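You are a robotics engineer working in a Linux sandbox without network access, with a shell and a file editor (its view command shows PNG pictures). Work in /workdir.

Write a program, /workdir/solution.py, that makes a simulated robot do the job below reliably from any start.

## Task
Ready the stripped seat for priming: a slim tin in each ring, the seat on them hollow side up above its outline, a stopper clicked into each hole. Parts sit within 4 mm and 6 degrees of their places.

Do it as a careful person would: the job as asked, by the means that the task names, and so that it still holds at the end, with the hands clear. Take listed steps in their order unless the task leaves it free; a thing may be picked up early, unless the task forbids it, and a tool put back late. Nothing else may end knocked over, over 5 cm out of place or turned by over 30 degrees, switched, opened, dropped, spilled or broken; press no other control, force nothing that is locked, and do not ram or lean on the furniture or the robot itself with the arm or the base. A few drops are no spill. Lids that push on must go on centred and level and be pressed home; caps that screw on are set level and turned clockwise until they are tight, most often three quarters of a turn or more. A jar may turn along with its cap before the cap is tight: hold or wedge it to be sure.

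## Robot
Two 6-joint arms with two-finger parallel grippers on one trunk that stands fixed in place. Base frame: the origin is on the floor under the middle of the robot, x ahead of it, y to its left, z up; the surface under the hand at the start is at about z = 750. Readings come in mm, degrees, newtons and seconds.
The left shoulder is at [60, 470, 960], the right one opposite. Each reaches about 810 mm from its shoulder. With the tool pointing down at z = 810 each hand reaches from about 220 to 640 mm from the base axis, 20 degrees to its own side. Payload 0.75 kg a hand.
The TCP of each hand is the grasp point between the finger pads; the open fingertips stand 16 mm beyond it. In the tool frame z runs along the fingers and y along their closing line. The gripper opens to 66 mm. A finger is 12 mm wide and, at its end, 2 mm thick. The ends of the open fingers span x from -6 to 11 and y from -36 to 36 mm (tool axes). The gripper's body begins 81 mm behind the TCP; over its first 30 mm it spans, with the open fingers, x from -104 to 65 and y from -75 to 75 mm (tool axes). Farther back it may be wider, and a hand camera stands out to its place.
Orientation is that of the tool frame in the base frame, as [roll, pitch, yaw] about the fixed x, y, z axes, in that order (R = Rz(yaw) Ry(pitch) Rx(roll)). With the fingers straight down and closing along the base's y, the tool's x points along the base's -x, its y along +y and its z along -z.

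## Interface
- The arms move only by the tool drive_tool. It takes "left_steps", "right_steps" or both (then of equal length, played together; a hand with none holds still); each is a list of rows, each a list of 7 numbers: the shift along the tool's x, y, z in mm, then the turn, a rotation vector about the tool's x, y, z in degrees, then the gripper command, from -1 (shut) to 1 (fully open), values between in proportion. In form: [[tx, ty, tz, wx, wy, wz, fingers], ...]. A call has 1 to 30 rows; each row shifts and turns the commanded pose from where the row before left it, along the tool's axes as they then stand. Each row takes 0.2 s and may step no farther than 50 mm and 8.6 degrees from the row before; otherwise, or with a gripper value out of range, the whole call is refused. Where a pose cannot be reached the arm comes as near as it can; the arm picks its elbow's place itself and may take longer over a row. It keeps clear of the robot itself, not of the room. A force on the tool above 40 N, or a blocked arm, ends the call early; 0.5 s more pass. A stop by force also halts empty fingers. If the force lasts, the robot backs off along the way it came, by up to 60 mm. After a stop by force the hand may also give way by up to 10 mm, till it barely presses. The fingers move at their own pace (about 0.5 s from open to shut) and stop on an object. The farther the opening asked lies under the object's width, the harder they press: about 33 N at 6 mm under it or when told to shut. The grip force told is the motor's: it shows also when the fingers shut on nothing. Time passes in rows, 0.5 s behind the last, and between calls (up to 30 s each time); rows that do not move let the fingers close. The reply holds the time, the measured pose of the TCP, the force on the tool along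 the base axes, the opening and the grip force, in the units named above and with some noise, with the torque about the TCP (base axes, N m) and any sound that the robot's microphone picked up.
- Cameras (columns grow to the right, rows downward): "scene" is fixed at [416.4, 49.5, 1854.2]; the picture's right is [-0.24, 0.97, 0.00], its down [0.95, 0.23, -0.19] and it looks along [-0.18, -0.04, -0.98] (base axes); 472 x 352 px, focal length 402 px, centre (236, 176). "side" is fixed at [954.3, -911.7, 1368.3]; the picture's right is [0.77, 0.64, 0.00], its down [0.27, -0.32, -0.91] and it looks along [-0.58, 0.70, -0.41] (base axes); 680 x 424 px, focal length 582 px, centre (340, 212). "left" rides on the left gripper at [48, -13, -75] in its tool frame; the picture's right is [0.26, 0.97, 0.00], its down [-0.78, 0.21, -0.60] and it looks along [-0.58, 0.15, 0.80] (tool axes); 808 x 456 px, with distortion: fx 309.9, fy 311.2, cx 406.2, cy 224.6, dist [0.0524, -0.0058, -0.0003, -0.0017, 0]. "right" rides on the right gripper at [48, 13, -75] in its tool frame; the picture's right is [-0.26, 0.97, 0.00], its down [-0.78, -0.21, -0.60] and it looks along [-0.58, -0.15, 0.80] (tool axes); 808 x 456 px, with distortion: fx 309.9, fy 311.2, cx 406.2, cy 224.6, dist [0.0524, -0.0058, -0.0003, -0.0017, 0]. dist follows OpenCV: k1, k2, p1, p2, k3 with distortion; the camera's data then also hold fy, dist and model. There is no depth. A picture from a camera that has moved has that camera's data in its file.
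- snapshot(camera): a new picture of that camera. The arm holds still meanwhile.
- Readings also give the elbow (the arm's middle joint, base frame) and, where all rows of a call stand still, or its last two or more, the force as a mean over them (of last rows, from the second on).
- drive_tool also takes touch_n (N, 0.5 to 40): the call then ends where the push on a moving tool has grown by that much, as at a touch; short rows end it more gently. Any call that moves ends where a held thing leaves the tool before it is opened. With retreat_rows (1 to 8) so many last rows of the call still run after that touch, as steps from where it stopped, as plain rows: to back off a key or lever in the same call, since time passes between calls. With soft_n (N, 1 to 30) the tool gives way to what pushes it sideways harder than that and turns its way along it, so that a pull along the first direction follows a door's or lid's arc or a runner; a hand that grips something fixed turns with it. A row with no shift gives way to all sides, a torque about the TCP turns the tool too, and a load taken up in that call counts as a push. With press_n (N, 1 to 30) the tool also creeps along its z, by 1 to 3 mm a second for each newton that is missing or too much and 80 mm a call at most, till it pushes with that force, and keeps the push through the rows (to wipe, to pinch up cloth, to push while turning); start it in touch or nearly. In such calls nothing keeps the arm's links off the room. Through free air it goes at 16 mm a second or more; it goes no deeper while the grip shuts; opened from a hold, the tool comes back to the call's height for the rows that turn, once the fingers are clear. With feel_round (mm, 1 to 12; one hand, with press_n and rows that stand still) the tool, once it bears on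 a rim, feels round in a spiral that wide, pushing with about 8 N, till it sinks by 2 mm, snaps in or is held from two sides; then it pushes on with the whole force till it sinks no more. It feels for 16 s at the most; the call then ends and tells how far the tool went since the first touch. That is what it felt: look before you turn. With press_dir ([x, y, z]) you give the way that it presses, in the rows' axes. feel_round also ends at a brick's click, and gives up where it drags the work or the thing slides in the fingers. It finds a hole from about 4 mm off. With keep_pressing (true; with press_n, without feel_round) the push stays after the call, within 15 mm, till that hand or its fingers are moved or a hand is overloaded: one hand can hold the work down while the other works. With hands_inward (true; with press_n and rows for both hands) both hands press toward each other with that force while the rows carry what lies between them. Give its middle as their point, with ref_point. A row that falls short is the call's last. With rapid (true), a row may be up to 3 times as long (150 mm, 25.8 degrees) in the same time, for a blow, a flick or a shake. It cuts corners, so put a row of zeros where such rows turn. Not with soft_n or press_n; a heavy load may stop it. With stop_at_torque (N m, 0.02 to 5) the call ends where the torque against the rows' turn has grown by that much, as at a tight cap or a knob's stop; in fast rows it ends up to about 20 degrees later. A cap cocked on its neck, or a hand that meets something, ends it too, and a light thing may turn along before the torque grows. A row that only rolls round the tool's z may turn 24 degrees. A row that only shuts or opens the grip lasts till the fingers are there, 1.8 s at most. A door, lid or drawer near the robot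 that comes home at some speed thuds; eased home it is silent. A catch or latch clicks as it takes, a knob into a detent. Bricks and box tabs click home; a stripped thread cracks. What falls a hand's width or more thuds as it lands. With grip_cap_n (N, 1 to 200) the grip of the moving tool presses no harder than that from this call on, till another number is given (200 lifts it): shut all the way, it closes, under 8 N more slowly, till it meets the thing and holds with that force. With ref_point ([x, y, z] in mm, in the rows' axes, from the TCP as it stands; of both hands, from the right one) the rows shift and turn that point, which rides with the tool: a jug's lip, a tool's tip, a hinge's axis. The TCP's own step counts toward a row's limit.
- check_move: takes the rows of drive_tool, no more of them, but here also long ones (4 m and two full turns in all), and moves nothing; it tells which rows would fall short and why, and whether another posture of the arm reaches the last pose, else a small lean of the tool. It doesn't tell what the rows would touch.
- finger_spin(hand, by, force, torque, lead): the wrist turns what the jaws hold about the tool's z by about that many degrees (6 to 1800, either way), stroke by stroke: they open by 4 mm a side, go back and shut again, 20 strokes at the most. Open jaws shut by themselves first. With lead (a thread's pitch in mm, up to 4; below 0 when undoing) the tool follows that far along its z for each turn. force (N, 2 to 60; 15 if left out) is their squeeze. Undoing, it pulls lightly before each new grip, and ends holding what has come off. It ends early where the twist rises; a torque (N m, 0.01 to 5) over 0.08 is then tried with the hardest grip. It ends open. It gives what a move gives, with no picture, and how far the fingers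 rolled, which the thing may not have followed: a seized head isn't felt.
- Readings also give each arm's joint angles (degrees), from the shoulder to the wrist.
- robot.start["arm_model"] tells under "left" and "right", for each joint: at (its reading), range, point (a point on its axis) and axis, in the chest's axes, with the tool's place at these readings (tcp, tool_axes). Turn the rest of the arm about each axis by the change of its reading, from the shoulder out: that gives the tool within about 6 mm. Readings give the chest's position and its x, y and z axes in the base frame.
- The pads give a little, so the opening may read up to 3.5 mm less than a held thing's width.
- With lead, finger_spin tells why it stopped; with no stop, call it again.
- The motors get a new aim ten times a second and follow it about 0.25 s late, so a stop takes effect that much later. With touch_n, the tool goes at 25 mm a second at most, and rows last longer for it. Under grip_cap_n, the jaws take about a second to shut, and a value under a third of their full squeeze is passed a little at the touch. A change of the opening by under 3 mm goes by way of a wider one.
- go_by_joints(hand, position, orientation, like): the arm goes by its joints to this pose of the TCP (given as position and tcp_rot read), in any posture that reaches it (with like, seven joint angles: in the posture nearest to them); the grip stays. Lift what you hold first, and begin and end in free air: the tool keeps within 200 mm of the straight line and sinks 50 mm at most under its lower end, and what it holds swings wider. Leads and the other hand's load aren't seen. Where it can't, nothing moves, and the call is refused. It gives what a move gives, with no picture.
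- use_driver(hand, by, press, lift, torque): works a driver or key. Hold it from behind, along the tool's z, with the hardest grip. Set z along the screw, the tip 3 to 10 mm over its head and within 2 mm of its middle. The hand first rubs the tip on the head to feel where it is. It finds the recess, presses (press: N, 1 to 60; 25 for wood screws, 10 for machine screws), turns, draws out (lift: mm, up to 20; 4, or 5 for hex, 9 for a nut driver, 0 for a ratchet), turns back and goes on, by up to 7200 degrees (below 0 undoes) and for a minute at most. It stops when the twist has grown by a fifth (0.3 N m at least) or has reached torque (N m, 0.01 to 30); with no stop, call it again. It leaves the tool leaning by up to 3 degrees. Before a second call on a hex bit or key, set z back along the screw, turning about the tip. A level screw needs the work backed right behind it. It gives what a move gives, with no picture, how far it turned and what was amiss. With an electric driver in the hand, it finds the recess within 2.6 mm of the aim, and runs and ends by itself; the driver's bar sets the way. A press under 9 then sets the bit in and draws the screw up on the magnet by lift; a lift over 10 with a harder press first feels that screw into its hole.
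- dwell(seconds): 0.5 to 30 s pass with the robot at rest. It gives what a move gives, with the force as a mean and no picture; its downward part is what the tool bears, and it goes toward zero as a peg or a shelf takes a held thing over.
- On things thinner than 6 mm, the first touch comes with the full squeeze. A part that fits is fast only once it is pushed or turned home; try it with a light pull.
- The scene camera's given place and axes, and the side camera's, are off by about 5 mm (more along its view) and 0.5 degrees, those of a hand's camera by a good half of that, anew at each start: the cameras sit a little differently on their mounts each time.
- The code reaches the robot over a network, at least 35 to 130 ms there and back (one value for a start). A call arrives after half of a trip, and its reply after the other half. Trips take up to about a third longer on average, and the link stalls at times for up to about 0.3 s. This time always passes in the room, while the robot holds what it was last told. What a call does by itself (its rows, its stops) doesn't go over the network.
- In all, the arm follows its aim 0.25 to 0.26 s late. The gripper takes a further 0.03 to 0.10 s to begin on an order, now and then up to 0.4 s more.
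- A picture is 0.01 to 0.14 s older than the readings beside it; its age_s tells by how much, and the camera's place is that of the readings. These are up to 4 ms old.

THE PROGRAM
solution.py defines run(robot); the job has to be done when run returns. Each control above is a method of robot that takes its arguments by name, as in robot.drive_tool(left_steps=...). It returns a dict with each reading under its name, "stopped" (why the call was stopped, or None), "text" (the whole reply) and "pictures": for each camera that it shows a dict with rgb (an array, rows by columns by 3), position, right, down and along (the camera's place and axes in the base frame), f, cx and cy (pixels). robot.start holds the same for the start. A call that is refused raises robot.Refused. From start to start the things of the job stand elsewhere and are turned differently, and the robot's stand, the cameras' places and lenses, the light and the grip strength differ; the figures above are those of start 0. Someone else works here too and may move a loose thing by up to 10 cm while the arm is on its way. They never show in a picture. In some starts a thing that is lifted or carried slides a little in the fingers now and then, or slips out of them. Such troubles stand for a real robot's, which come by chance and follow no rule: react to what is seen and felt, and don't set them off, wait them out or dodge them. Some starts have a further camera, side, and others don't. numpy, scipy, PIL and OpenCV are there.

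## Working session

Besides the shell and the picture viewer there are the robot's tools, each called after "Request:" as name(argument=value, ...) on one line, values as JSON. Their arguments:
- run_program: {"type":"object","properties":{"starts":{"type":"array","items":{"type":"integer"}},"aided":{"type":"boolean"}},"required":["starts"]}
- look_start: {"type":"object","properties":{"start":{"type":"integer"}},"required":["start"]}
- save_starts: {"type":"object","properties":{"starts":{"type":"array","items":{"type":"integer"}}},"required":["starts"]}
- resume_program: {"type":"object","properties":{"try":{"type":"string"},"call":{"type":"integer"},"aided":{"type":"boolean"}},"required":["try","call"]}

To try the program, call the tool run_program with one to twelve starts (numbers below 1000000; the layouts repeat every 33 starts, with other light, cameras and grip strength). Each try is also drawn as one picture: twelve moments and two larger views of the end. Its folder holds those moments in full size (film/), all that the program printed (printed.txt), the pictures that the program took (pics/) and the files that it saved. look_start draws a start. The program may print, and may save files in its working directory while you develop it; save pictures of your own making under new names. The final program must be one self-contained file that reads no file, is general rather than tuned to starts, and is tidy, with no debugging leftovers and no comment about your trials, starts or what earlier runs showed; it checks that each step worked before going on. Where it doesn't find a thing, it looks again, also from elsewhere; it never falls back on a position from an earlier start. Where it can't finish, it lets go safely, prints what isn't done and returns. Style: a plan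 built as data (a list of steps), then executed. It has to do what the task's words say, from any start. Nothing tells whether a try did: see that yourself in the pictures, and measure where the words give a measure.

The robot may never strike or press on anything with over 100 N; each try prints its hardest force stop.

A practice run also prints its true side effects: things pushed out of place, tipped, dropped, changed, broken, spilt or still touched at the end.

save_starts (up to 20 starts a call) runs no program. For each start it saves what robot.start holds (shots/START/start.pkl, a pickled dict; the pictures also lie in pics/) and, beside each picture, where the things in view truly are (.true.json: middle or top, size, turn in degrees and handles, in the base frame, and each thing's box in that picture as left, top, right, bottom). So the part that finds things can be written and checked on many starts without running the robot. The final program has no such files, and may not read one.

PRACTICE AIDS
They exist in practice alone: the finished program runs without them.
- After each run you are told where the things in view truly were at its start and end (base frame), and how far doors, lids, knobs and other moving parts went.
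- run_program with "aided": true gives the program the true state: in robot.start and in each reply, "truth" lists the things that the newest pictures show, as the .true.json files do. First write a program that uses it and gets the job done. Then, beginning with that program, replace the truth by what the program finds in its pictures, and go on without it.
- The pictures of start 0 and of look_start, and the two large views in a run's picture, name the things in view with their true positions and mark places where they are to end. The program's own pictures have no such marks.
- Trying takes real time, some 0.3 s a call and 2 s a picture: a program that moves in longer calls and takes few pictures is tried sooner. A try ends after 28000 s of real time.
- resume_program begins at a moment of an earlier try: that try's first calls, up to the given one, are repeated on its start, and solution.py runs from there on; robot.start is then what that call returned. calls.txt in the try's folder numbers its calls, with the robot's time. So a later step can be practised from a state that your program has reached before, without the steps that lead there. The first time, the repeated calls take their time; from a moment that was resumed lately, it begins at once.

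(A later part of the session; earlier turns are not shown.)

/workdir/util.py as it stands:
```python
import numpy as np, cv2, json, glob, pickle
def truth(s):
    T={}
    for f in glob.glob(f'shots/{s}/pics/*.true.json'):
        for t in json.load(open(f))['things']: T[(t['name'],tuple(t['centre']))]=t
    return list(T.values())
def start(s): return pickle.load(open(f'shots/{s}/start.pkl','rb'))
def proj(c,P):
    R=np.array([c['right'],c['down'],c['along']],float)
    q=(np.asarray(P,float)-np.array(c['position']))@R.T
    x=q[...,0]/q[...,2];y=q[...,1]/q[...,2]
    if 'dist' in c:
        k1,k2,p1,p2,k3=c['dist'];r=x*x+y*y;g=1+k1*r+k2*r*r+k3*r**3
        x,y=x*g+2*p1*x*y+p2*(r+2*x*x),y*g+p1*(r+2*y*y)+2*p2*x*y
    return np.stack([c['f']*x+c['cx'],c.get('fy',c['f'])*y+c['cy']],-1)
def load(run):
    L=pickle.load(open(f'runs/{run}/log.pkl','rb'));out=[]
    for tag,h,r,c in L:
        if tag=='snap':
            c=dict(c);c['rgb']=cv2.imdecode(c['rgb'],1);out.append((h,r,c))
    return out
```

```bash
cd /workdir && cat src/g_plans.py
```

```text
# ---------------------------------------------------------------- choosing postures and ways

PAD = np.array([3.0, 0.0, 7.0])      # the middle of the fingertips' pads, in the tool's frame
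TIPS = np.array([[8.2, 0.0, 15.5], [-1.0, 0.0, 15.5]])
SEAT_PLACE = pose(OUTLINE + TIN_HEIGHT * Z)
CARRY_HEIGHT = TIN_HEIGHT + 24
PINCH_OPENING = 22.0
SEAT_SHARE, HOLD_DOWN = 3.0, 10.0      # newtons that each hand bears of the seat, and that one presses it down with


def tight(clearance, least, ample):
    return np.inf if clearance < least else (max(ample - clearance, 0) / (ample - least)) ** 2


def awkward(arm, T, room, opening, skip=(), other=None):
    """The cost of having the tool at T: strain of the posture and nearness to things."""
    q = arm.joints(T)
    cost = arm.strain(q)
    if cost < np.inf:
        cost += tight(room.clearance(moved(T, finger_balls(opening)), skip, floor=False), 1.5, 9)
    if cost < np.inf:
        links = arm_balls(arm, q, T)
        cost += tight(room.clearance(links), 5, 22) + (0 if other is None else tight(apart(links, other), 18, 50))
    return cost


def total(costs):
    """Sums lazily, giving up at the first cost that is infinite."""
    whole = 0.0
    for cost in costs:
        whole += cost
        if whole == np.inf:
            break
    return whole


def cheapest(options, more):
    """The best of the options (cost, item) when more(item) is added to each cost."""
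    best = np.inf, None
    for cost, item in sorted(options, key=lambda option: option[0]):
        if cost < best[0]:
            best = min(best, (cost + more(item), item), key=lambda option: option[0])
    return best


def backed(T, distance):
    return T @ pose([0, 0, -distance])


def ways_out(arm, q):
    """Postures that a way to or from q may lead through: higher, backed off, or drawn toward the shoulder."""
    T = arm.place(q)
    home = -about(Z, arm.heading(T[:3, 3])) @ X
    found = [(0, q)]
    for up, back, inward in ((45, 0, 0), (20, 70, 0), (100, 0, 0), (50, 130, 0), (60, 0, 120), (170, 0, 0), (140, 0, 200), (240, 0, 0)):
        options = [(0.1 * k, arm.joints(shifted(backed(T, back), up * Z + (inward + d) * home)))
                   for k, d in enumerate((0, 25, 50, 90, 140, -40, -90))]
        cost, via = cheapest(options, arm.strain)
        if cost < np.inf:
            found.append((up + back + inward / 2, via))
    return found


def route(arm, goal, room, other):
    """A path of joint readings to the goal that keeps the arm and its load clear of things and of the other arm."""
    def clearance(q):
        some = bulk(arm, q)
        return min(room.clearance(some), apart(some, other) - 12)

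    def free(path, margin, growth):
        """Near the way's ends less than the margin will do."""
        return all(q is not None and clearance(q) > min(margin, *(c - 3 + growth * norm(arm.place(q)[:3, 3] - p) for p, c in ends))
                   for q in path)

    def straight(a, b, stride):
        return [] if a is b else [arm.joints(T) for T in between(arm.place(a), arm.place(b), stride)]

    start = arm.q
    ends = [(arm.place(q)[:3, 3], clearance(q)) for q in (start, goal)]
    if free(arm.sweep(start, goal, 15, 4), 30, 0.25):
        return arm.sweep(start, goal)
    for margin in (30, 16, 6):
        firsts, lasts = ([way for way in ways_out(arm, q) if free(straight(q, way[1], 12), margin, 0)] for q in (start, goal))
        for (_, a), (_, b) in sorted(itertools.product(firsts, lasts), key=lambda pair: pair[0][0] + pair[1][0]):
            if free(arm.sweep(a, b, 15, 4), margin, margin / 120):
                return straight(start, a, 20) + arm.sweep(a, b) + straight(b, goal, 20)
    return None


def sideways(arm, T):
    """A small cost for a hand that is not turned the way its arm reaches."""
    ahead = about(Z, arm.heading(T[:3, 3])) @ X
    return angle(cross(T[:3, 1], Z), ahead) / 150


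def plan_view(arm, points, distance, room, lean=0, yaw=0):
    """The cost and a pose for a free view of the points, leaning and turned from the arm's way about as asked."""
    target, options = (points.min(0) + points.max(0)) / 2, []
    for more_yaw, its_lean in itertools.product(range(-90, 91, 15), (-12, 0, 12, 24, 36, 48)):
        R = tool_down(arm.heading(target) + more_yaw, its_lean)
        T = pose(target - R @ (distance * unit([-0.22, 0, 1]) + arm.mount[:3, 3]), R)
        missed = 1 - arm.lens.shows(apply(inv(T @ arm.mount), points)).mean()
        options.append((arm.strain(arm.joints(T)) + abs(more_yaw - yaw) / 120 + abs(its_lean - lean) / 30 + 8 * missed, T))

    def hindrance(T):
        sight = np.linspace(target, apply(T, arm.mount[:3, 3]), 16)
        hiding = sum(t.distance(sight).min() < 12 and t.distance(sight[:1])[0] > 12 for t in room.things if t.kind == "tin")
        hiding += sum(t.distance(sight).min() < 12 and target[2] < t.foot[2] - 60 for t in room.things if t.kind == "seat")
        return awkward(arm, T, room, 66) + tight(room.clearance(moved(T, finger_balls(66))), 12, 30) + 4 * hiding

    return cheapest(options, hindrance)


# -- tins and stoppers

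APPROACH = {"tin": 75.0, "stopper": 45.0}
LEANS = [way * lean for lean in (12, 24, 34, 41, 46, 50, 62, 76, 90, 104, 118, 130) for way in (1, -1)] + [0]


def opening_for(thing):
    return 66.0 if thing.kind == "tin" else 28.0


def upright_at(foot):
    return [pose(foot, about(Z, spin)) for spin in range(0, 360, 15)]


def as_it_is_at(thing, spot):
    """The poses in which a thing, tilted as it is, rests on the spot."""
    middle = spot + (thing.middle[2] - thing.hull()[:, 2].min()) * Z
    return [pose(middle, about(Z, spin)) @ pose(-thing.middle) @ thing.T for spin in range(0, 360, 45)]


def centred(thing, T):
    """The pose in the tool's frame that a tin or stopper near the pose T takes when the fingers shut on it."""
    axis = T[:3, 2]
    middle = apply(T, thing.height / 2 * Z) * [1, 0, 1]
    return pose(middle, turn(cross(axis, unit(axis * [1, 0, 1]))) @ T[:3, :3]) @ pose(-thing.height / 2 * Z)


def grasps(thing, lean):
    """Tool poses that hold a tin or stopper across its axis, with the fingers leaning so far from that axis."""
    up, floor = thing.T[2, :3], thing.hull()[:, 2].min()
    tips = np.vstack([TIPS + side * (opening_for(thing) / 2 + 2) * Y for side in (1, -1)])
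    level = np.degrees(np.arctan2(up[1], up[0]))
    for spin in range(0, 360, 15) if thing.tilt < 45 else level + np.array([0, 11, -11, 180, 191, 169]):
        R = tool_down(spin, lean)
        height = 64.0 if thing.kind == "tin" else 8.5 - ((TIPS - PAD) @ R.T)[:, 2].min()
        G = thing.T @ pose(height * Z - R @ PAD, R)
        if G[2, 2] < -0.58:
            yield shifted(G, max(floor + 1.5 - apply(G, tips)[:, 2].min(), 0) * Z)


def station_cost(arm, T, thing, room, other=None):
    """The cost of taking up or setting down a thing with the tool at T; the room is without that thing."""
    opening, lifted = opening_for(thing), shifted(T, 40 * Z)
    return total(awkward(arm, P, room, opening, other=other) / 2 for P in (T, backed(T, APPROACH[thing.kind]), lifted))


def posture_costs(arm, poses):
    return [(arm.strain(arm.joints(T)) + sideways(arm, T) + 4 * abs(T[2, 1]), T) for T in poses]


def plan_setting(arm, held, goals, room):
    """The cost and the tool's pose for setting down the held thing in one of the goal poses."""
    def rest(T):
        hull = apply(T, held.hull())
        nearest = min([t.distance(hull).min() for t in room.things if t.kind != "seat"], default=np.inf)
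        return station_cost(arm, T, held, room) + tight(nearest, 4, 25)

    return cheapest(posture_costs(arm, [T for T in (goal @ inv(held.T) for goal in goals) if T[2, 2] < -0.55]), rest)


def setting(goals):
    """The use of a thing that is to be set down in one of the goal poses."""
    return lambda arm, held, room: plan_setting(arm, held, goals, room)[0]


def plan_taking(arms, things, room, use):
    """The cost, and the arm, thing and tool pose, for taking up one of the things; use(arm, held, room) is the cost after that."""
    options = []
    for arm, thing, lean in ((arm, thing, lean) for arm in arms for thing in things for lean in LEANS):
        rest = room.but([thing])
        cost, G = cheapest(posture_costs(arm, grasps(thing, lean)), lambda T: station_cost(arm, T, thing, rest))
        options.append((cost + abs(lean) / 80 + 0.4 * (lean < 0), (arm, thing, G)))
    return cheapest(options, lambda way: use(way[0], way[1].at(inv(way[2]) @ way[1].T), room.but([way[1]])))


def free_spots(room, thing, near, apart_from_seat):
    """A few flat places with room for the thing, as close to the point near as may be."""
    others, spots, around = room.but([thing]).things, [], circle(0 * Z, thing.radius + 12, 16, "any").points
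    for spot in (np.array([x, y, 0.0]) for x in range(-90, 91, 15) for y in range(-500, 0, 15)):
        heights = {room.ground(point) for point in spot + around}
        if len(heights) == 1 and max(heights) <= 0 and saddle_distance(spot[None] - OUTLINE)[0] > apart_from_seat:
            spot[2] = max(heights)
            gaps = [t.distance(spot[None] + 10 * Z)[0] - 25 * (t.kind == "tin") for t in others]
            gaps += [norm(spot - ring) - RING_RADIUS + 10 for ring in RINGS]
            spots.append((3 * tight(min(gaps) - thing.radius, 22, 50) + norm(spot - near) / 100, spot))
    chosen = []
    for cost, spot in sorted(spots, key=lambda option: option[0]):
        if cost < np.inf and all(norm(spot - other) > 50 for other in chosen):
            chosen.append(spot)
    return chosen[:3]


def roomy(room, thing):
    """Whether a lying thing would be on flat ground, clear of the rings and of other things."""
    hull = thing.hull()
    gaps = [t.distance(hull).min() for t in room.things] + [thing.distance(RINGS + thing.radius * Z).min() - RING_RADIUS]
    return {room.ground(point) for point in hull + 10 * unit(hull - thing.middle)} == {0} and min(gaps) > 10


def presses(arm, hole, room):
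    """Poses of the shut fingertips on the seat's floor that keep it from tipping under a push at the hole."""
    options = []
    x = -15 * np.sign(hole[0]) * (abs(hole[0]) > 30)
    for y, lean, yaw in ((y, lean, yaw) for y in (-150, -110, -70, -30) for lean in (0, 16, 30, 42, 50) for yaw in range(-60, 61, 20)):
        point = np.array([x, y, TIN_HEIGHT + SEAT_FLOOR])
        R = tool_down(arm.heading(point) + yaw, lean)
        T = pose(point - min(TIPS @ R.T, key=lambda tip: tip[2]), R)
        cost = total(awkward(arm, P, room, 0) / 2 for P in (shifted(T, 8 * Z), hover(T)))
        if cost < np.inf:
            room_taken = np.vstack([bulk(arm, arm.joints(P), 0) for P in (T, hover(T))])
            options.append((cost + lean / 80 + abs(yaw) / 150, (T, room_taken)))
    return options


def plan_insertion(arm, held, hole, room, holders):
    """The cost and the tool's poses for pushing the held stopper into the hole, and for the other hand on the seat."""
    def holder_for(T):
        ends = np.vstack([arm_balls(arm, arm.joints(P), P) for P in (T, shifted(T, 40 * Z), backed(T, APPROACH["stopper"]))])
        return cheapest(holders, lambda holder: tight(apart(ends, holder[1]), 16, 50))

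    def rest(T):
        cost = station_cost(arm, T, held, room)
        return cost if cost == np.inf else cost + holder_for(T)[0]

    cost, T = cheapest(posture_costs(arm, [goal @ inv(held.T) for goal in upright_at(hole - STEM * Z)]), rest)
    end_on = held.T[0, 2] > 0.1      # the camera would see the stopper from its top, and not the hole under it
    return (cost + 0.8 * end_on, T, holder_for(T)[1][0]) if cost < np.inf else (cost, None, None)


# -- the seat

def hover(T, height=25.0, back=35.0):
    return shifted(T, height * Z) @ pose([0, 0, -back])


def lookout(arm, T, seat, room, other):
    """A pose above the pinch T, as near to it as may be, from which the hand's camera sees enough of the seat."""
    hidden = arm.lens.silhouette(finger_bodies(PINCH_OPENING), 4, inv(arm.mount))
    inward = unit((apply(seat.T, SEAT_WEIGHT_AT) - T[:3, 3]) * [1, 1, 0])
    options = []
    for height, back, shift in itertools.product((25, 70), (35, 80, 125), (0, 35, 70)):
        P = shifted(hover(T, height, back), shift * inward)
        camera = inv(seat.T) @ P @ arm.mount
        seen = arm.lens.shows(apply(inv(camera), seat_edges(camera[:3, 3]).points), hidden).sum()
        options.append((norm(gap(P, T)[:3]) / 100 + max(170 - seen, 0) / 30, P))
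    _, P = cheapest(options, lambda P: awkward(arm, P, room, PINCH_OPENING, other=other))
    return hover(T) if P is None else P


def pinches(count=48):
    """Ways to pinch the seat's rim: the place on the rim, the lean, and the tool's pose in the seat's frame."""
    for point, tangent, _ in zip(*saddle(-SEAT_WALL / 2, 0, count)):
        for way, lean in ((w, lean) for w in (tangent, -tangent) for lean in (0, 18, 32, 42, 50)):
            R = tool_down(np.degrees(np.arctan2(way[1], way[0])), lean)
            p = point - R @ PAD
            p[2] = SEAT_FLOOR + 1.2 - (TIPS @ R.T)[:, 2].min()
            yield point, lean, pose(p, R)


def seat_at(x, y, yaw):
    """The seat's pose on the board with its weight at x, y."""
    return pose([x, y, 0], about(Z, yaw)) @ pose(-SEAT_WEIGHT_AT)


def yaw_of(T):
    return float(np.degrees(np.arctan2(T[1, 0], T[0, 0])))


def levelled(T):
    """The seat's pose lying flat on the board or on the tins, whichever is nearer."""
    return pose([*T[:2, 3], TIN_HEIGHT * (T[2, 3] > TIN_HEIGHT / 2)], about(Z, yaw_of(T)))


def cleared(x, y, yaw, room, seat):
    """The seat's pose near x, y, pushed toward the robot and toward the rear until it touches nothing."""
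    x = min(x, x + 117 - seat.at(seat_at(x, y, yaw)).hull()[:, 0].max())
    things = [t.hull() for t in room.things if t is not seat and t.kind == "tin"]
    while things and saddle_distance(apply(inv(seat_at(x, y, yaw)), np.vstack(things))).min() < 14:
        y += 3
    return seat_at(x, y, yaw)


def pinch_costs(arm, room, seat, S, lift, some):
    """Those of the pinches (cost, place, pose) that serve with the seat at S and lifted from there, with their costs."""
    low, high = (room.but([seat], [seat.at(T)]) for T in (S, shifted(S, lift * Z)))
    kept = []
    for cost, point, G in some:
        checks = [(shifted(S @ G, lift * Z), high), (S @ G, low), (hover(S @ G), low)]
        cost += total(awkward(arm, T, r, PINCH_OPENING, r.things[-1:]) for T, r in checks)
        if cost < np.inf:
            kept.append((cost, point, G))
    return kept


def pair_up(arms, options, stops):
    """The cost and the best two pinches that have the seat's weight between them and keep the hands apart."""
    pairs = []
    for (cost_a, a, A), (cost_b, b, B) in ((a, b) for a in options[0] for b in options[1]):
        off = norm(cross(unit(b - a), SEAT_WEIGHT_AT - a))
        if off < 22 and norm(b - a) > 160:
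            pairs.append((cost_a + cost_b + (off / 10) ** 2, (A, B)))

    def crowding(pair):
        ends = [[S @ G for G in pair] for S in stops]
        ends += [[hover(T) for T in end] for end in ends]
        return total(tight(apart(*(arm_balls(arm, arm.joints(T), T) for arm, T in zip(arms, end))), 25, 70) for end in ends)

    return cheapest(sorted(pairs, key=lambda pair: pair[0])[:150], crowding)


def plan_carry(arms, room, seat, starts):
    """For each pose that the seat may start from, the cost of carrying it onto the tins, and the pinches."""
    every = [(lean / 60, point, G) for point, lean, G in pinches()]
    at_place = [pinch_costs(arm, room, seat, SEAT_PLACE, CARRY_HEIGHT - TIN_HEIGHT, every) for arm in arms]
    plans = []
    for S in starts:
        options = [pinch_costs(arm, room, seat, S, CARRY_HEIGHT - S[2, 3], some) for arm, some in zip(arms, at_place)]
        plans.append(pair_up(arms, options, [S, SEAT_PLACE]))
    return plans


def way_over_tins(holds, start):
    """The seat's poses from above the start to above its place, coming into line with the tins as early as the hands' reach allows."""
    up, over = shifted(start, CARRY_HEIGHT * Z), shifted(SEAT_PLACE, (CARRY_HEIGHT - TIN_HEIGHT) * Z)
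    for turned, ahead in ((0.9, 0.2), (0.9, 0.35), (0.8, 0.45), (0.6, 0.4)):
        S = nudged(up, gap(over, up) * [turned, ahead, 0, 0, 0, turned])
        if all(arm.strain(arm.joints(S @ hold)) < 1.2 for arm, hold in holds.items()):
            return [up, S, over]
    return [up, over]


def plan_pick_up_place(arms, room, seat):
    """Where on the board the seat should lie for both hands to take it up."""
    starts = [shifted(cleared(x, 90, yaw, room, seat), more * Y)
              for x, yaw in ((-15, -10), (-45, -25), (-25, -45), (-50, -45), (-50, -65), (-50, -85)) for more in (0, 30)]
    costs = [cost + abs(yaw_of(S)) / 60 for S, (cost, _) in zip(starts, plan_carry(arms, room, seat, starts))]
    if min(costs) == np.inf:
        raise Trouble("the hands cannot both reach the seat")
    return starts[int(np.argmin(costs))], min(costs)


def plan_drag(arms, room, seat, goal):
    """A hand, a pinch and the seat's poses for sliding it as far toward the goal as one pinch allows."""
    start, end = apply(seat.T, SEAT_WEIGHT_AT), apply(goal, SEAT_WEIGHT_AT)
    short = (yaw_of(goal) - yaw_of(seat.T) + 180) % 360 - 180
    best = np.inf, None
    for turning in (short, short - 360 * np.sign(short)) if abs(short) > 130 else (short,):
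        count = int(max(2, norm(end - start) / 25, abs(turning) / 10))
        way = [seat.T] + [cleared(*(start + (end - start) * t ** (1 + abs(turning) / 120))[:2], yaw_of(seat.T) + turning * t, room, seat)
                          for t in np.linspace(0, 1, count + 1)[1:-1]] + [goal]
        rooms = [room.but([seat], [seat.at(S)]) for S in way]
        for arm, (point, lean, G) in ((arm, pinch) for arm in arms for pinch in pinches(24)):
            costs = [awkward(arm, hover(seat.T @ G), room, PINCH_OPENING)]
            for S, r in zip(way, rooms):
                if costs[-1] < np.inf:
                    costs.append(awkward(arm, S @ G, r, PINCH_OPENING, r.things[-1:]))
            costs = [cost for cost in costs if cost < np.inf]
            done = len(costs) - 2
            if done > 0:
                cost = (max(costs) + norm(point - SEAT_WEIGHT_AT) / 60 + apply(seat.T, point)[2] / 10 + lean / 40 + abs(turning) / 100
                        + (done < count) * (5 + 5 * (1 - done / count)))
                best = min(best, (cost, (arm, G, way[1:done + 1])), key=lambda option: option[0])
    if best[1] is None:
        raise Trouble("no hand can slide the seat")
    return best[1]
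```

```bash
cd /workdir && cat src/d_arm.py && cat src/dev.py inj.py
```

```text
# ---------------------------------------------------------------- the arms

def angle_about(axis, u, v):
    u, v = u - axis * (axis @ u), v - axis * (axis @ v)
    return np.arctan2(axis @ cross(u, v), u @ v)


class Chain:
    """An arm's kinematics as its motors tell them, in the robot's base frame. Angles are radians."""

    def __init__(self, model, chest):
        live = [j for j, (low, high) in enumerate(model["range"]) if high > low]
        self.live = live
        self.at = np.radians(model["at"])[live]
        self.low, self.high = np.radians(model["range"])[live].T
        self.axes = unit(np.array(model["axis"])[live] @ chest[:3, :3].T)
        self.points = apply(chest, np.array(model["point"])[live])
        u, _, vt = np.linalg.svd(np.array(model["tool_axes"]).T)
        self.tool = chest @ pose(model["tcp"], u @ vt)

    def forward(self, q):
        """The tool's pose, and each joint's axis and point."""
        T, axes, points = np.eye(4), [], []
        for axis, point, change in zip(self.axes, self.points, q - self.at):
            axes.append(T[:3, :3] @ axis)
            points.append(apply(T, point))
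            R = turn(axis * change)
            T = T @ pose(point - R @ point, R)
        return T @ self.tool, np.array(axes), np.array(points)

    def inverse(self, T):
        """Joint angles with the elbow up and the wrist bent down; None if T is too far away."""
        a, p = self.axes, self.points
        wrist = apply(T @ inv(self.tool), p[4])
        d = np.zeros(6)
        d[0] = angle_about(a[0], p[4] - p[0], wrist - p[0])
        reach = turn(-a[0] * d[0]) @ (wrist - p[1])
        upper, fore = p[2] - p[1], p[4] - p[2]
        cos = (reach @ reach - upper @ upper - fore @ fore) / (2 * norm(upper) * norm(fore))
        if abs(cos) > 1:
            return None
        d[2] = np.arccos(cos) - angle_about(a[2], upper, fore)
        d[1] = angle_about(a[1], upper + turn(a[2] * d[2]) @ fore, reach)
        rest = (turn(a[0] * d[0]) @ turn(a[1] * d[1]) @ turn(a[2] * d[2])).T @ T[:3, :3] @ self.tool[:3, :3].T
        bend = angle_about(a[4], a[3], a[5])
        wanted = np.radians(angle(a[3], rest @ a[5]))
        d[4] = min((wanted - bend, -wanted - bend), key=lambda change: -(self.at[4] + change))
        d[3] = angle_about(a[3], turn(a[4] * d[4]) @ a[5], rest @ a[5])
        d[5] = angle_about(a[5], a[4], (turn(a[3] * d[3]) @ turn(a[4] * d[4])).T @ rest @ a[4])
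        return (self.at + d + np.pi) % (2 * np.pi) - np.pi


class Arm:
    """One arm with its camera. It learns from the board where its tool truly is, and moves in the board's frame."""

    SLACK = spread(0.7, 0.2)
    FRICTION = np.radians([0.17, 0.95, 0.35, 0.22, 0.3, 0.22])
    STILL = np.radians([0.025, 0.03, 0.04, 0.1, 0.08, 0.15])
    STIFFNESS = np.array([300.0, 310.0, 370.0, 100.0, 100.0, 100.0]) * 1000     # N mm for each radian
    SAG = np.array([0.0, 13.0, 8.0, 0.0, 3.0, 0.0])      # each joint gives as if under so many newtons at the tool

    def __init__(self, body, name):
        self.body, self.name = body, name
        self.side = 1 if name == "left" else -1
        start = body.readings
        self.chain = Chain(start["arm_model"][name], pose(start["chest position"], np.array(start["chest axes"]).T))
        self.aim, self.grip = self.read, 1.0
        self.middle, self.friction, self.push = np.zeros(6), self.FRICTION.copy(), np.zeros(6)
        self.lens = Picture(start["pictures"][name])
        self.mount, self.mount_known = inv(self.read) @ self.lens.T, False
        self.lens.hidden = self.lens.silhouette(finger_bodies(66), 4, inv(self.mount))
        self.parked = self.chain.inverse(pose([310, 640 * self.side, 1050], tool_down(25 * self.side)))
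        self.base = np.eye(4)
        self.errors = np.zeros(18)    # nudge of the base, offsets of the joints, nudge of the tool
        self.doubt = np.diag(np.r_[11, 11, 6, np.radians([0.3, 0.3, 0.8, 0.7, 0.7, 0.7, 3, 2, 3]),
                                   0.6, 0.4, 0.5, np.radians([0.15] * 3)] ** 2)
        self.local, self.local_at = np.zeros(6), np.eye(4)
        self.held = None     # the tin or stopper in the hand, in the tool's frame

    def reading(self, what):
        return np.array(self.body.readings[f"{self.name}_{what}"], float)

    @property
    def read(self):
        turned = Rotation.from_euler("xyz", self.reading("tcp_rot"), degrees=True)
        return pose(self.reading("position"), turned.as_matrix())

    @property
    def opening(self):
        return float(self.reading("width"))

    @property
    def q(self):
        told, exact = np.radians(self.reading("joint angles"))[self.chain.live], self.chain.inverse(self.read)
        return told if exact is None or abs(exact - told).max() > 0.02 else exact

    def modelled(self, q, errors):
        T = self.chain.forward(q + errors[6:12])[0]
        return nudged(np.eye(4), errors[:6]) @ self.base @ T @ nudged(np.eye(4), errors[12:])

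    def nearby(self, T):
        """The part of the last measured error that still holds at the pose T."""
        away = gap(T, self.local_at)
        return self.local * np.exp(-(norm(away[:3]) / 150) ** 2 - (norm(away[3:]) / 0.5) ** 2)

    def place(self, q):
        """Where the tool is in the board's frame when the joints read q."""
        T = self.modelled(q, self.errors)
        return nudged(T, self.nearby(T))

    @property
    def tool(self):
        return self.place(self.q)

    def joints(self, T):
        """The joint readings that put the tool at T, or None if it is too far away."""
        if norm(apply(T, [0, 0, -200]) - apply(self.base, self.chain.points[1])) > 640:
            return None
        T = nudged(T, -self.nearby(T)) @ inv(nudged(np.eye(4), self.errors[12:]))
        q = self.chain.inverse(inv(nudged(np.eye(4), self.errors[:6]) @ self.base) @ T)
        return None if q is None else q - self.errors[6:12]

    def strain(self, q):
        """How awkward a posture is: 0 for an easy one, infinite for one that must not be used."""
        if q is None:
            return np.inf
        low, easy_low = np.array([[-120, -85, 23, -125, 14, -165], [-100, -70, 48, -80, 32, -130]])
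        high, easy_high = np.array([[120, 65, 165, 125, 118, 165], [100, 54, 150, 80, 105, 130]])
        q = np.degrees(q)
        over = np.maximum((easy_low - q) / (easy_low - low), (q - easy_high) / (high - easy_high))
        return np.inf if over.max() > 1 else float((np.maximum(over, 0) ** 2).sum())

    def heading(self, point):
        way = np.asarray(point) - apply(self.base, self.chain.points[1])
        return float(np.degrees(np.arctan2(way[1], way[0])))

    # -- seeing

    def snap(self):
        picture = self.body.snap(self.name)
        picture.T = self.tool @ self.mount
        picture.hidden = picture.silhouette(finger_bodies(self.opening), 4, inv(self.mount))
        return picture

    def find_mount(self, picture):
        """Finds how the camera sits on the hand, from a picture of the open fingers."""
        edges = finger_edges(self.opening)
        fit = Fit([(picture, lambda eye: edges, lambda x: inv(nudged(self.mount, x)), 0 * picture.hidden)],
                  spread([2.5, 2.5, 3.5], 0.25), 0.7)
        if fit.share[0] > 0.7:
            self.mount, self.mount_known = nudged(self.mount, fit.x), True

    def allow_for_shift(self, mm):
        """The board lies loose, and may have been pushed so far."""
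        self.doubt[:6, :6] += spread([mm, mm, 0], [0, 0, mm / 8])

    def locate(self, picture, covers=(), seat=None, unsure=None):
        """Places a new picture by the board in it, and learns the arm's errors from that.

        A seat, whose pose has the covariance unsure, is fitted along. Returns the fit, or None if it failed.
        """
        q = self.q
        self.allow_for_shift(0.3)
        guess = self.modelled(q, self.errors)
        steps = 0.01 * np.sqrt(np.diag(self.doubt))
        slope = np.column_stack([gap(self.modelled(q, self.errors + d), guess) / h for d, h in zip(np.diag(steps), steps)])
        prior = slope @ self.doubt @ slope.T + self.SLACK
        hidden = picture.hidden | picture.silhouette(covers, 6)

        def seen(x):
            return inv(nudged(guess, x) @ self.mount)

        if seat is None:
            fit = Fit([(picture, lambda eye: BOARD, seen, hidden)], prior)
        else:
            fit = Fit([(picture, lambda eye: BOARD, seen, hidden | picture.silhouette([seat.hull()], 8)),
                       (picture, seat_edges, lambda x: seen(x) @ nudged(seat.T, x[6:]), hidden)], block_diag(prior, unsure))
        x, cov = fit.x[:6], fit.cov[:6, :6]
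        if fit.found[-1] < 30 or fit.share[-1] < 0.4 or x @ np.linalg.solve(prior, x) > 60:
            return None
        gain = self.doubt @ slope.T @ np.linalg.inv(prior)
        self.errors = self.errors + gain @ x
        self.doubt = self.doubt - gain @ (prior - cov) @ gain.T
        self.local_at = nudged(guess, x)
        self.local = gap(self.local_at, self.modelled(q, self.errors))
        picture.T = self.tool @ self.mount
        return fit

    # -- moving

    def rejoin(self):
        """Sets the commanded pose outright: from mere steps it is not known at the start or after a stop."""
        T = self.chain.forward(self.parked + self.bend(self.parked, np.zeros(3)))[0]
        self.body.call("go_by_joints", hand=self.name, position=T[:3, 3].tolist(), like=self.reading("joint angles").tolist(),
                       orientation=Rotation.from_matrix(T[:3, :3]).as_euler("xyz", degrees=True).tolist())
        self.aim, self.middle, self.push = T, np.zeros(6), self.bend(self.parked, np.zeros(3))

    def bend(self, q, force):
        """How far the soft joints must be aimed beyond q for the tool to stay there and push with this force."""
        T, axes, points = self.chain.forward(q)
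        levers = np.cross(axes, T[:3, 3] - points)
        return (levers @ force + levers[:, 2] * self.SAG) / self.STIFFNESS

    def lead(self, most):
        """How far the joints are aimed ahead against their friction, up to so many times what that takes."""
        aimed = self.chain.inverse(self.aim)
        ahead = 0 if aimed is None else aimed - self.q - self.push - self.middle
        return self.middle + np.clip(ahead, -most * self.friction, most * self.friction)

    def aims(self, path, force):
        """Commanded poses for a path of joint readings, each joint aimed ahead by what its friction takes."""
        q, way, aims, lead, before = self.q, np.zeros(6), [], self.lead(1.5), self.push
        for k, goal in enumerate(path):
            moves = abs(goal - q) > self.STILL
            way, q = np.where(moves, np.sign(goal - q), way), np.where(moves, goal, q)
            lead = np.where(way == 0, lead, self.middle + way * self.friction)
            self.push = before + (self.bend(q, force) - before) * (k + 1) / len(path)
            aims.append(self.chain.forward(q + lead + self.push)[0])
        return aims, q, way

    def rows(self, poses):
        steps = [inv(a) @ b for a, b in zip(poses, poses[1:])]
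        return [np.r_[step[:3, 3], np.degrees(rotvec(step[:3, :3])), self.grip].tolist() for step in steps]

    def learn(self, goal, way):
        surprise = np.clip(goal - self.q, -0.015, 0.015) * abs(way)
        surprise[[3, 5]] *= min(1.0, 2 * np.sin(goal[4]) ** 2)
        friction = np.clip(self.friction + 0.15 * way * surprise, 0.5 * self.FRICTION, 1.8 * self.FRICTION)
        self.middle = np.clip(self.middle + 0.55 * surprise - way * (friction - self.friction), -0.04, 0.04)
        self.friction = friction

    def sweep(self, q0, q1, stride=34.0, twist=7.0):
        """A path that takes the joints evenly from q0 to q1."""
        poses = [self.chain.forward(q0 + (q1 - q0) * t)[0] for t in np.linspace(0, 1, 7)]
        steps = [gap(b, a) for a, b in zip(poses, poses[1:])]
        count = int(np.ceil(6 * max(max(norm(d[:3]) / stride, np.degrees(norm(d[3:])) / twist) for d in steps) + 1e-6))
        return [q0 + (q1 - q0) * k / count for k in range(1, count + 1)]

    def path(self, poses):
        path = [self.joints(T) for T in poses]
        if any(q is None or q[2] < np.radians(17) for q in path):
            raise Trouble(f"the {self.name} arm does not reach that far")
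        return path

    def line(self, *goals, stride=20.0, twist=6.0, **options):
        """Moves the tool straight through the goals."""
        poses = [self.tool]
        for goal in goals:
            poses += between(poses[-1], goal, stride, twist)
        return self.body.follow({self: self.path(poses[1:])}, **options)

    def miss(self, T, point=(0, 0, 0)):
        return norm(apply(self.tool, point) - apply(T, point))

    def settle(self, T, within, point=(0, 0, 0)):
        """Corrects the tool until a point that rides with it is where the pose T wants it."""
        for _ in range(3):
            if self.miss(T, point) > within:
                self.body.follow({self: self.path([T])})
        return self.miss(T, point)

    def open_to(self, opening, **options):
        self.body.open_to([self], opening, **options)


class Body:
    """The link to the robot, with its newest readings."""

    def __init__(self, robot):
        self.robot, self.readings = robot, dict(robot.start)
        self.cameras = list(robot.start["pictures"])
        self.arms = self.moving = [Arm(self, "left"), Arm(self, "right")]
        self.sounds = []     # each snap or pop, with the places of the hands that moved

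    def call(self, control, **arguments):
        try:
            reply = getattr(self.robot, control)(**arguments)
        except self.robot.Refused as refusal:
            raise Trouble(str(refusal)) from None
        self.readings.update(reply)
        for sound in re.findall("snap|pop", str(reply.get("heard"))):
            self.sounds.append((sound, [arm.tool[:3, 3] for arm in self.moving]))
        return reply

    def snap(self, camera):
        return Picture(self.call("snapshot", camera=camera)["pictures"][camera])

    def drive(self, aims, rest=0, **options):
        """Leads each arm's commanded pose through its aims. Returns why the robot stopped early, or None."""
        self.moving, poses = list(aims), [[arm.aim for arm in aims]]
        for goals in zip(*aims.values()):
            count = max(len(between(start, goal, 48.0, 8.4)) for start, goal in zip(poses[-1], goals))
            poses += [[nudged(start, gap(goal, start) * k / count) for start, goal in zip(poses[-1], goals)]
                      for k in range(1, count + 1)]
        poses += poses[-1:] * rest
        for first in range(0, len(poses) - 1, 30):
            ways = dict(zip(aims, zip(*poses[first:first + 31])))
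            reply = self.call("drive_tool", **{f"{arm.name}_steps": arm.rows(way) for arm, way in ways.items()}, **options)
            for arm, way in ways.items():
                arm.aim = arm.read if reply["stopped"] else way[-1]
            if reply["stopped"]:
                return reply["stopped"]
        return None

    def follow(self, paths, force=(0, 0, 0), free=True, **options):
        """Leads arms along paths of equal length. Moves in free air teach the joints' friction."""
        plans = {arm: arm.aims(path, np.asarray(force, float)) for arm, path in paths.items()}
        stopped = self.drive({arm: plan[0] for arm, plan in plans.items()}, **options)
        if free and not stopped:
            for arm, plan in plans.items():
                arm.learn(*plan[1:])
        return stopped

    def relax(self, arms):
        """Aims the arms at where they are, so that they stop pressing."""
        aims = {}
        for arm in arms:
            lead, arm.push = arm.lead(0.6), arm.bend(arm.q, np.zeros(3))
            aims[arm] = [arm.chain.forward(arm.q + lead + arm.push)[0]]
        self.drive(aims)

    def open_to(self, arms, opening, **options):
        for arm in arms:
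            arm.grip = float(np.clip(opening / 33 - 1, -1, 1))
        return self.drive({arm: [] for arm in arms}, 2, **options)

# ---- development only: logging
import pickle, time, sys, traceback
LOG=[];NOTES=[];RB=[]
np.set_printoptions(precision=1,suppress=True,linewidth=200)
def dg(d): return np.r_[d[:3],np.degrees(d[3:])]
def dev(*w):
    NOTES.append(f'[{RB[0].n if RB else 0}] '+' '.join(f'{x:.2f}' if isinstance(x,float) else str(x) for x in w))
class Logged:
    def __init__(s,robot):
        s.r=robot; s.start=robot.start; s.Refused=robot.Refused; s.last={k:v for k,v in robot.start.items() if k!='pictures'}; s.tag=''; s.n=0
        LOG.append(('start',None,s.last,None)); s.truth=robot.start.get('truth');RB[:]=[s];s.job=None
    def __getattr__(s,name):
        def f(**kw):
            try:r=getattr(s.r,name)(**kw)
            except s.Refused as e:LOG.append(('refused',kw,{'text':str(e),'n':s.n},None));raise
            s.n+=1;fr=sys._getframe(1);st=[]
            while fr and fr.f_code.co_name!='run':st.append(fr.f_code.co_name);fr=fr.f_back
            tag='/'.join(x for x in st[::-1] if x not in('call','snap','drive','follow','<lambda>','wrapped','<genexpr>','line','run_','<module>','g'))
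            if r.get('truth'): s.truth=r['truth']
            if name=='snapshot':
                c=dict(r['pictures'][kw['camera']]); c['rgb']=cv2.imencode('.png',c['rgb'])[1];k={}
                if s.job and s.job.room:
                    k={'things':[(t.kind,t.T.copy()) for t in s.job.room.things],'arms':[{q:copy.copy(v) for q,v in vars(a).items() if q not in('body','chain','held','lens')}|{'held':a.held and (a.held.kind,a.held.T.copy())} for a in s.job.arms],'scene':s.job.scene}
                LOG.append(('snap',kw['camera'],{**s.last,'truth':r.get('truth'),'tag':tag,'n':s.n,**k},c))
            else:
                s.last={k:v for k,v in r.items() if k!='pictures'}
                LOG.append((name,kw,{**s.last,'tag':tag,'n':s.n},None))
                if r.get('stopped') or r.get('heard'):dev(tag,'STOP',r.get('stopped'),'HEARD',r.get('heard'))
            return r
        return f
def save():
    for k in range(0,len(LOG),100):pickle.dump(LOG[k:k+100],open(f'log{k//100:02d}.pkl','wb'))
    open('notes.txt','w').write('\n'.join(NOTES)+'\n')
def true_of(kind,p):
    T=RB[0].truth
    if not T:return ''
    b=np.array([t for t in LOG[0][2]['truth'] if t['name']=='spraying board'][0]['centre']);T=[t for t in T if t['name']=={'tin':'slim tin','stopper':'masking stopper','seat':'stripped seat'}[kind]]
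    if not T:return 'unseen'
    t=min(T,key=lambda t:norm(np.array(t['centre'])-b-p));return f"err {p-np.array(t['centre'])+b} tilt {t['tilt']}"+(f" yaw {t['yaw']+90}" if kind=='seat' else '')
def show(t): return f"{t.kind} {t.middle} tilt {t.tilt:.0f} {'yaw %.1f'%yaw_of(t.T) if t.kind=='seat' else ''} | {true_of(t.kind,t.middle)}"
def after(cls,name,note):
    old=getattr(cls,name)
    def wrapped(*a,**k):
        r=old(*a,**k);dev(name,*note(r,*a));return r
    setattr(cls,name,wrapped)
after(Job,'inspect',lambda r,j,a,t:(a.name,show(t)))
after(Job,'look_at_seat',lambda r,j,a,*_:(a.name,show(j.seat),r.fit and (r.fit.found,(100*r.fit.share).round())))
after(Job,'measure_seat',lambda r,j:(show(j.seat),))
after(Job,'check_hold',lambda r,j,a,p:(a.name,a.held.middle,'axis',a.held.T[:3,2]*100,'w',a.opening,a.held.share,show(a.held.at(a.tool@a.held.T))))
_run,_Job,_print=run,Job,print
def Job(robot):
    RB[0].job=_Job(robot);return RB[0].job
def print(*w):
    dev('PRINT',*w);_print(*w)
    if sys.exc_info()[0] not in(None,Trouble):dev(traceback.format_exc())
def stepped(st):
    def wrapped(job):
        dev('==',st.aim,'clock',float(job.body.readings['clock']),*[np.degrees(np.r_[a.middle,a.friction[1:3]]) for a in job.arms]);st.action(job)
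        if st.action is find_the_parts:[dev('  ',show(t)) for t in job.room.things]
    return st._replace(action=wrapped)
PLAN[:]=[stepped(st) for st in PLAN]
def run(robot):
    try:_run(Logged(robot))
    except Exception:dev(traceback.format_exc());raise
    finally:save()
_drive=Logged.__getattr__
def _get(s,name):
    f=_drive(s,name)
    if name!='drive_tool':return f
    def g(**kw):
        fr=sys._getframe(1);st=[]
        while fr:st.append(fr.f_code.co_name);fr=fr.f_back
        if 'lift_the_seat' in st and 'carry' in st and len(kw.get('left_steps',[]))>12 and not s.__dict__.get('hit'):
            s.hit=1;rng=np.random.default_rng(int(abs(s.start['left_position'][0])*10+abs(s.start['right_position'][1])*1000))
            n=len(kw['left_steps']);k=int(rng.integers(8,n-4));hand=['left','right'][rng.integers(2)]
            kw={a:[list(r) for r in rows[:k+2]] for a,rows in kw.items()}
            for r in kw[hand+'_steps'][k:]:r[6]=-0.3
            dev('INJECT',hand,k,'of',n);f(**kw)
            r=dict(f(left_steps=[[0,0,0,0,0,0,-1]]*3,right_steps=[[0,0,0,0,0,0,-1]]*3));r['stopped']='injected';return r
        return f(**kw)
    return g
Logged.__getattr__=_get
```

```bash
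cd /workdir && cat fake.py | head -80; cat fl.py; ls runs | tail -15
```

```text
"""fake.py starts... : planning logic on a perfect kinematic robot, no pictures"""
import sys,time,lib
from lib import *
from rp import true_things,dg
from util import start,truth
lib.dev=lambda *a:None;lib.dg=dg
class Fake:
    class Refused(Exception):pass
    def __init__(s,st):
        s.start=st;s.r={k:v for k,v in st.items() if k!='pictures'};s.rows=0
    def drive_tool(s,**kw):
        for a in s.job.arms:
            rows=kw.get(a.name+'_steps')
            if not rows:continue
            T=a.read;s.rows+=len(rows)
            for row in rows:T=T@pose(row[:3],turn(np.radians(row[3:6])))
            q=a.chain.inverse(T);j=np.zeros(7);j[a.chain.live]=np.degrees(q)
            s.r.update({a.name+'_position':T[:3,3],a.name+'_tcp_rot':Rotation.from_matrix(T[:3,:3]).as_euler('xyz',degrees=True),a.name+'_joint angles':j,a.name+'_width':max(33*(rows[-1][6]+1),3.)})
        return {**s.r,'stopped':None,'heard':'snap' if any(a.held and a.held.kind=='stopper' and 90<apply(a.tool,a.held.foot)[2]<96 for a in s.job.arms) else None}
    def go_by_joints(s,**kw):return {}
class F: cov=np.eye(12)
class P: located=True;fit=F
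def sim(s,mess=None,stop=lambda job:False,brief=False):
    st=start(s);b=np.array([t for t in truth(s) if t['name']=='spraying board'][0]['centre']);f=Fake(st);job=Job(f);f.job=job;log=[]
    Arm.FRICTION=np.zeros(6);Arm.SAG=np.zeros(6);Arm.rejoin=lambda a:None
    for a in job.arms:a.base=pose(-b);a.friction*=0;job.body.follow({a:a.sweep(a.q,a.parked)})
    things=true_things({'truth':truth(s)},b)
    for t in things:
        if t.t['tilt']>45:
            for u in find_things(scene(st),t.kind,Room(pose(-b))):
                if norm(u.middle-t.middle)<20:t.T=u.T@pose();t.T=shifted(t.T,np.array(t.t['centre'])-b-t.middle);break
    if mess:mess(things,Room(pose(-b)))
    for kind,n,p in(('tin',2,[-60,-470,-9]),('stopper',3,[40,-450,-9])):
        if sum(t.kind==kind for t in things)<n:things.append(Thing(kind,pose(p)))
    job.room=Room(pose(-b),things);job.seat=[t for t in things if t.kind=='seat'][0];job.known=True
    job.set_tins={n:t for n,r in enumerate(RINGS) for t in things if t.kind=='tin' and in_ring(t,r)}
    job.look=job.snap=lambda a:P;job.look_at_seat=lambda a,u=None:P;job.check_hold=lambda a,p:None
    def inspect(arm,t):job.view(arm,t.middle,150+2.5*t.radius)
    job.inspect=inspect;lib.fit_thing=lambda p,t,*a:t if p is P else fit_thing(p,t,*a)
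    pt=lib.plan_taking
    for name in('turn_round','make_room'):setattr(job,name,lambda *a,name=name:(log.append(name[:4].upper()),getattr(Job,name)(job,*a))[1])
    def plan(arms,things,room,use):
        c,w=pt(arms,things,room,use)
        if len(arms)==1 and w or w is None and not brief:log.append('-' if w is None else f'{w[1].kind[0]}{w[0].name[0].upper()}{np.degrees(np.arcsin(-w[2][2,0])):.0f}:{c:.1f}')
        return c,w
    lib.plan_taking=plan;t0=time.time()
    for k in range(30):
        step=next((x for x in PLAN if not x.reached(job)),None)
        if step is None or stop(job):break
        log.append(f'|{PLAN.index(step)}')
        try:step.action(job)
        except Trouble as e:log.append(f'TROUBLE {e}');break
    lib.plan_taking=pt
    print(s,b[:2].astype(int),' '.join(log),f'{time.time()-t0:.0f}s',f.rows,flush=True)
def scene(st):
    p=Picture(st['pictures']['scene']);p.T=inv(find_board(p))@p.T;return p
if __name__=='__main__':
    for s in eval(sys.argv[1]):sim(s)
"""fl.py kind seeds : planner with a thing lying at random"""
from fake import *
import lib
kind=sys.argv[1]
for seed in eval(sys.argv[2]):
    rng=np.random.default_rng(seed);info=[]
    def mess(things,room):
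        seat=[t for t in things if t.kind=='seat'][0];seat.T=pose([0,257,0])
        things[:]=[seat]+[Thing('stopper',pose(p)) for p in([41,-396,0],[46,-341,0],[-10,-389,0])[:3 if kind=='tin' else 2]]
        things+=[Thing('tin',pose(RINGS[seed%2]))]+([] if kind=='tin' else [Thing('tin',pose(RINGS[1-seed%2]))])
        if kind=='stopper':seat.T=SEAT_PLACE.copy()
        r,h=Thing.SIZES[kind]
        while 1:
            p=np.array([rng.uniform(-90,90),rng.uniform(-400,60),r]);a=rng.uniform(0,360)
            if kind=='stopper' and saddle_distance(p[None]-OUTLINE)[0]<-14:p[2]+=TIN_HEIGHT+SEAT_FLOOR
            t=Thing(kind,along(p,about(Z,a)@X)@pose(-h/2*Z))
            if min(o.distance(t.hull()).min() for o in things if p[2]<50 or o.kind!='seat' and 0 or o.kind=='stopper')>2 and (p[2]>50 or {room.ground(q) for q in t.hull()}=={0} and t.distance(RINGS+r*Z).min()>25):break
        things.append(t);print(seed,p.round(),round(a),end=' ')
    sim(int(rng.integers(33)),mess,stop=(lambda job:len(job.set_tins)==2) if kind=='tin' else (lambda job:len(job.clicked)==3),brief=True)
022_start56
022_start61
022_start64
023_start66
023_start68
023_start69
023_start73
023_start74
023_start77
023_start80
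023_start87
023_start91
023_start93
023_start95
023_start97
```

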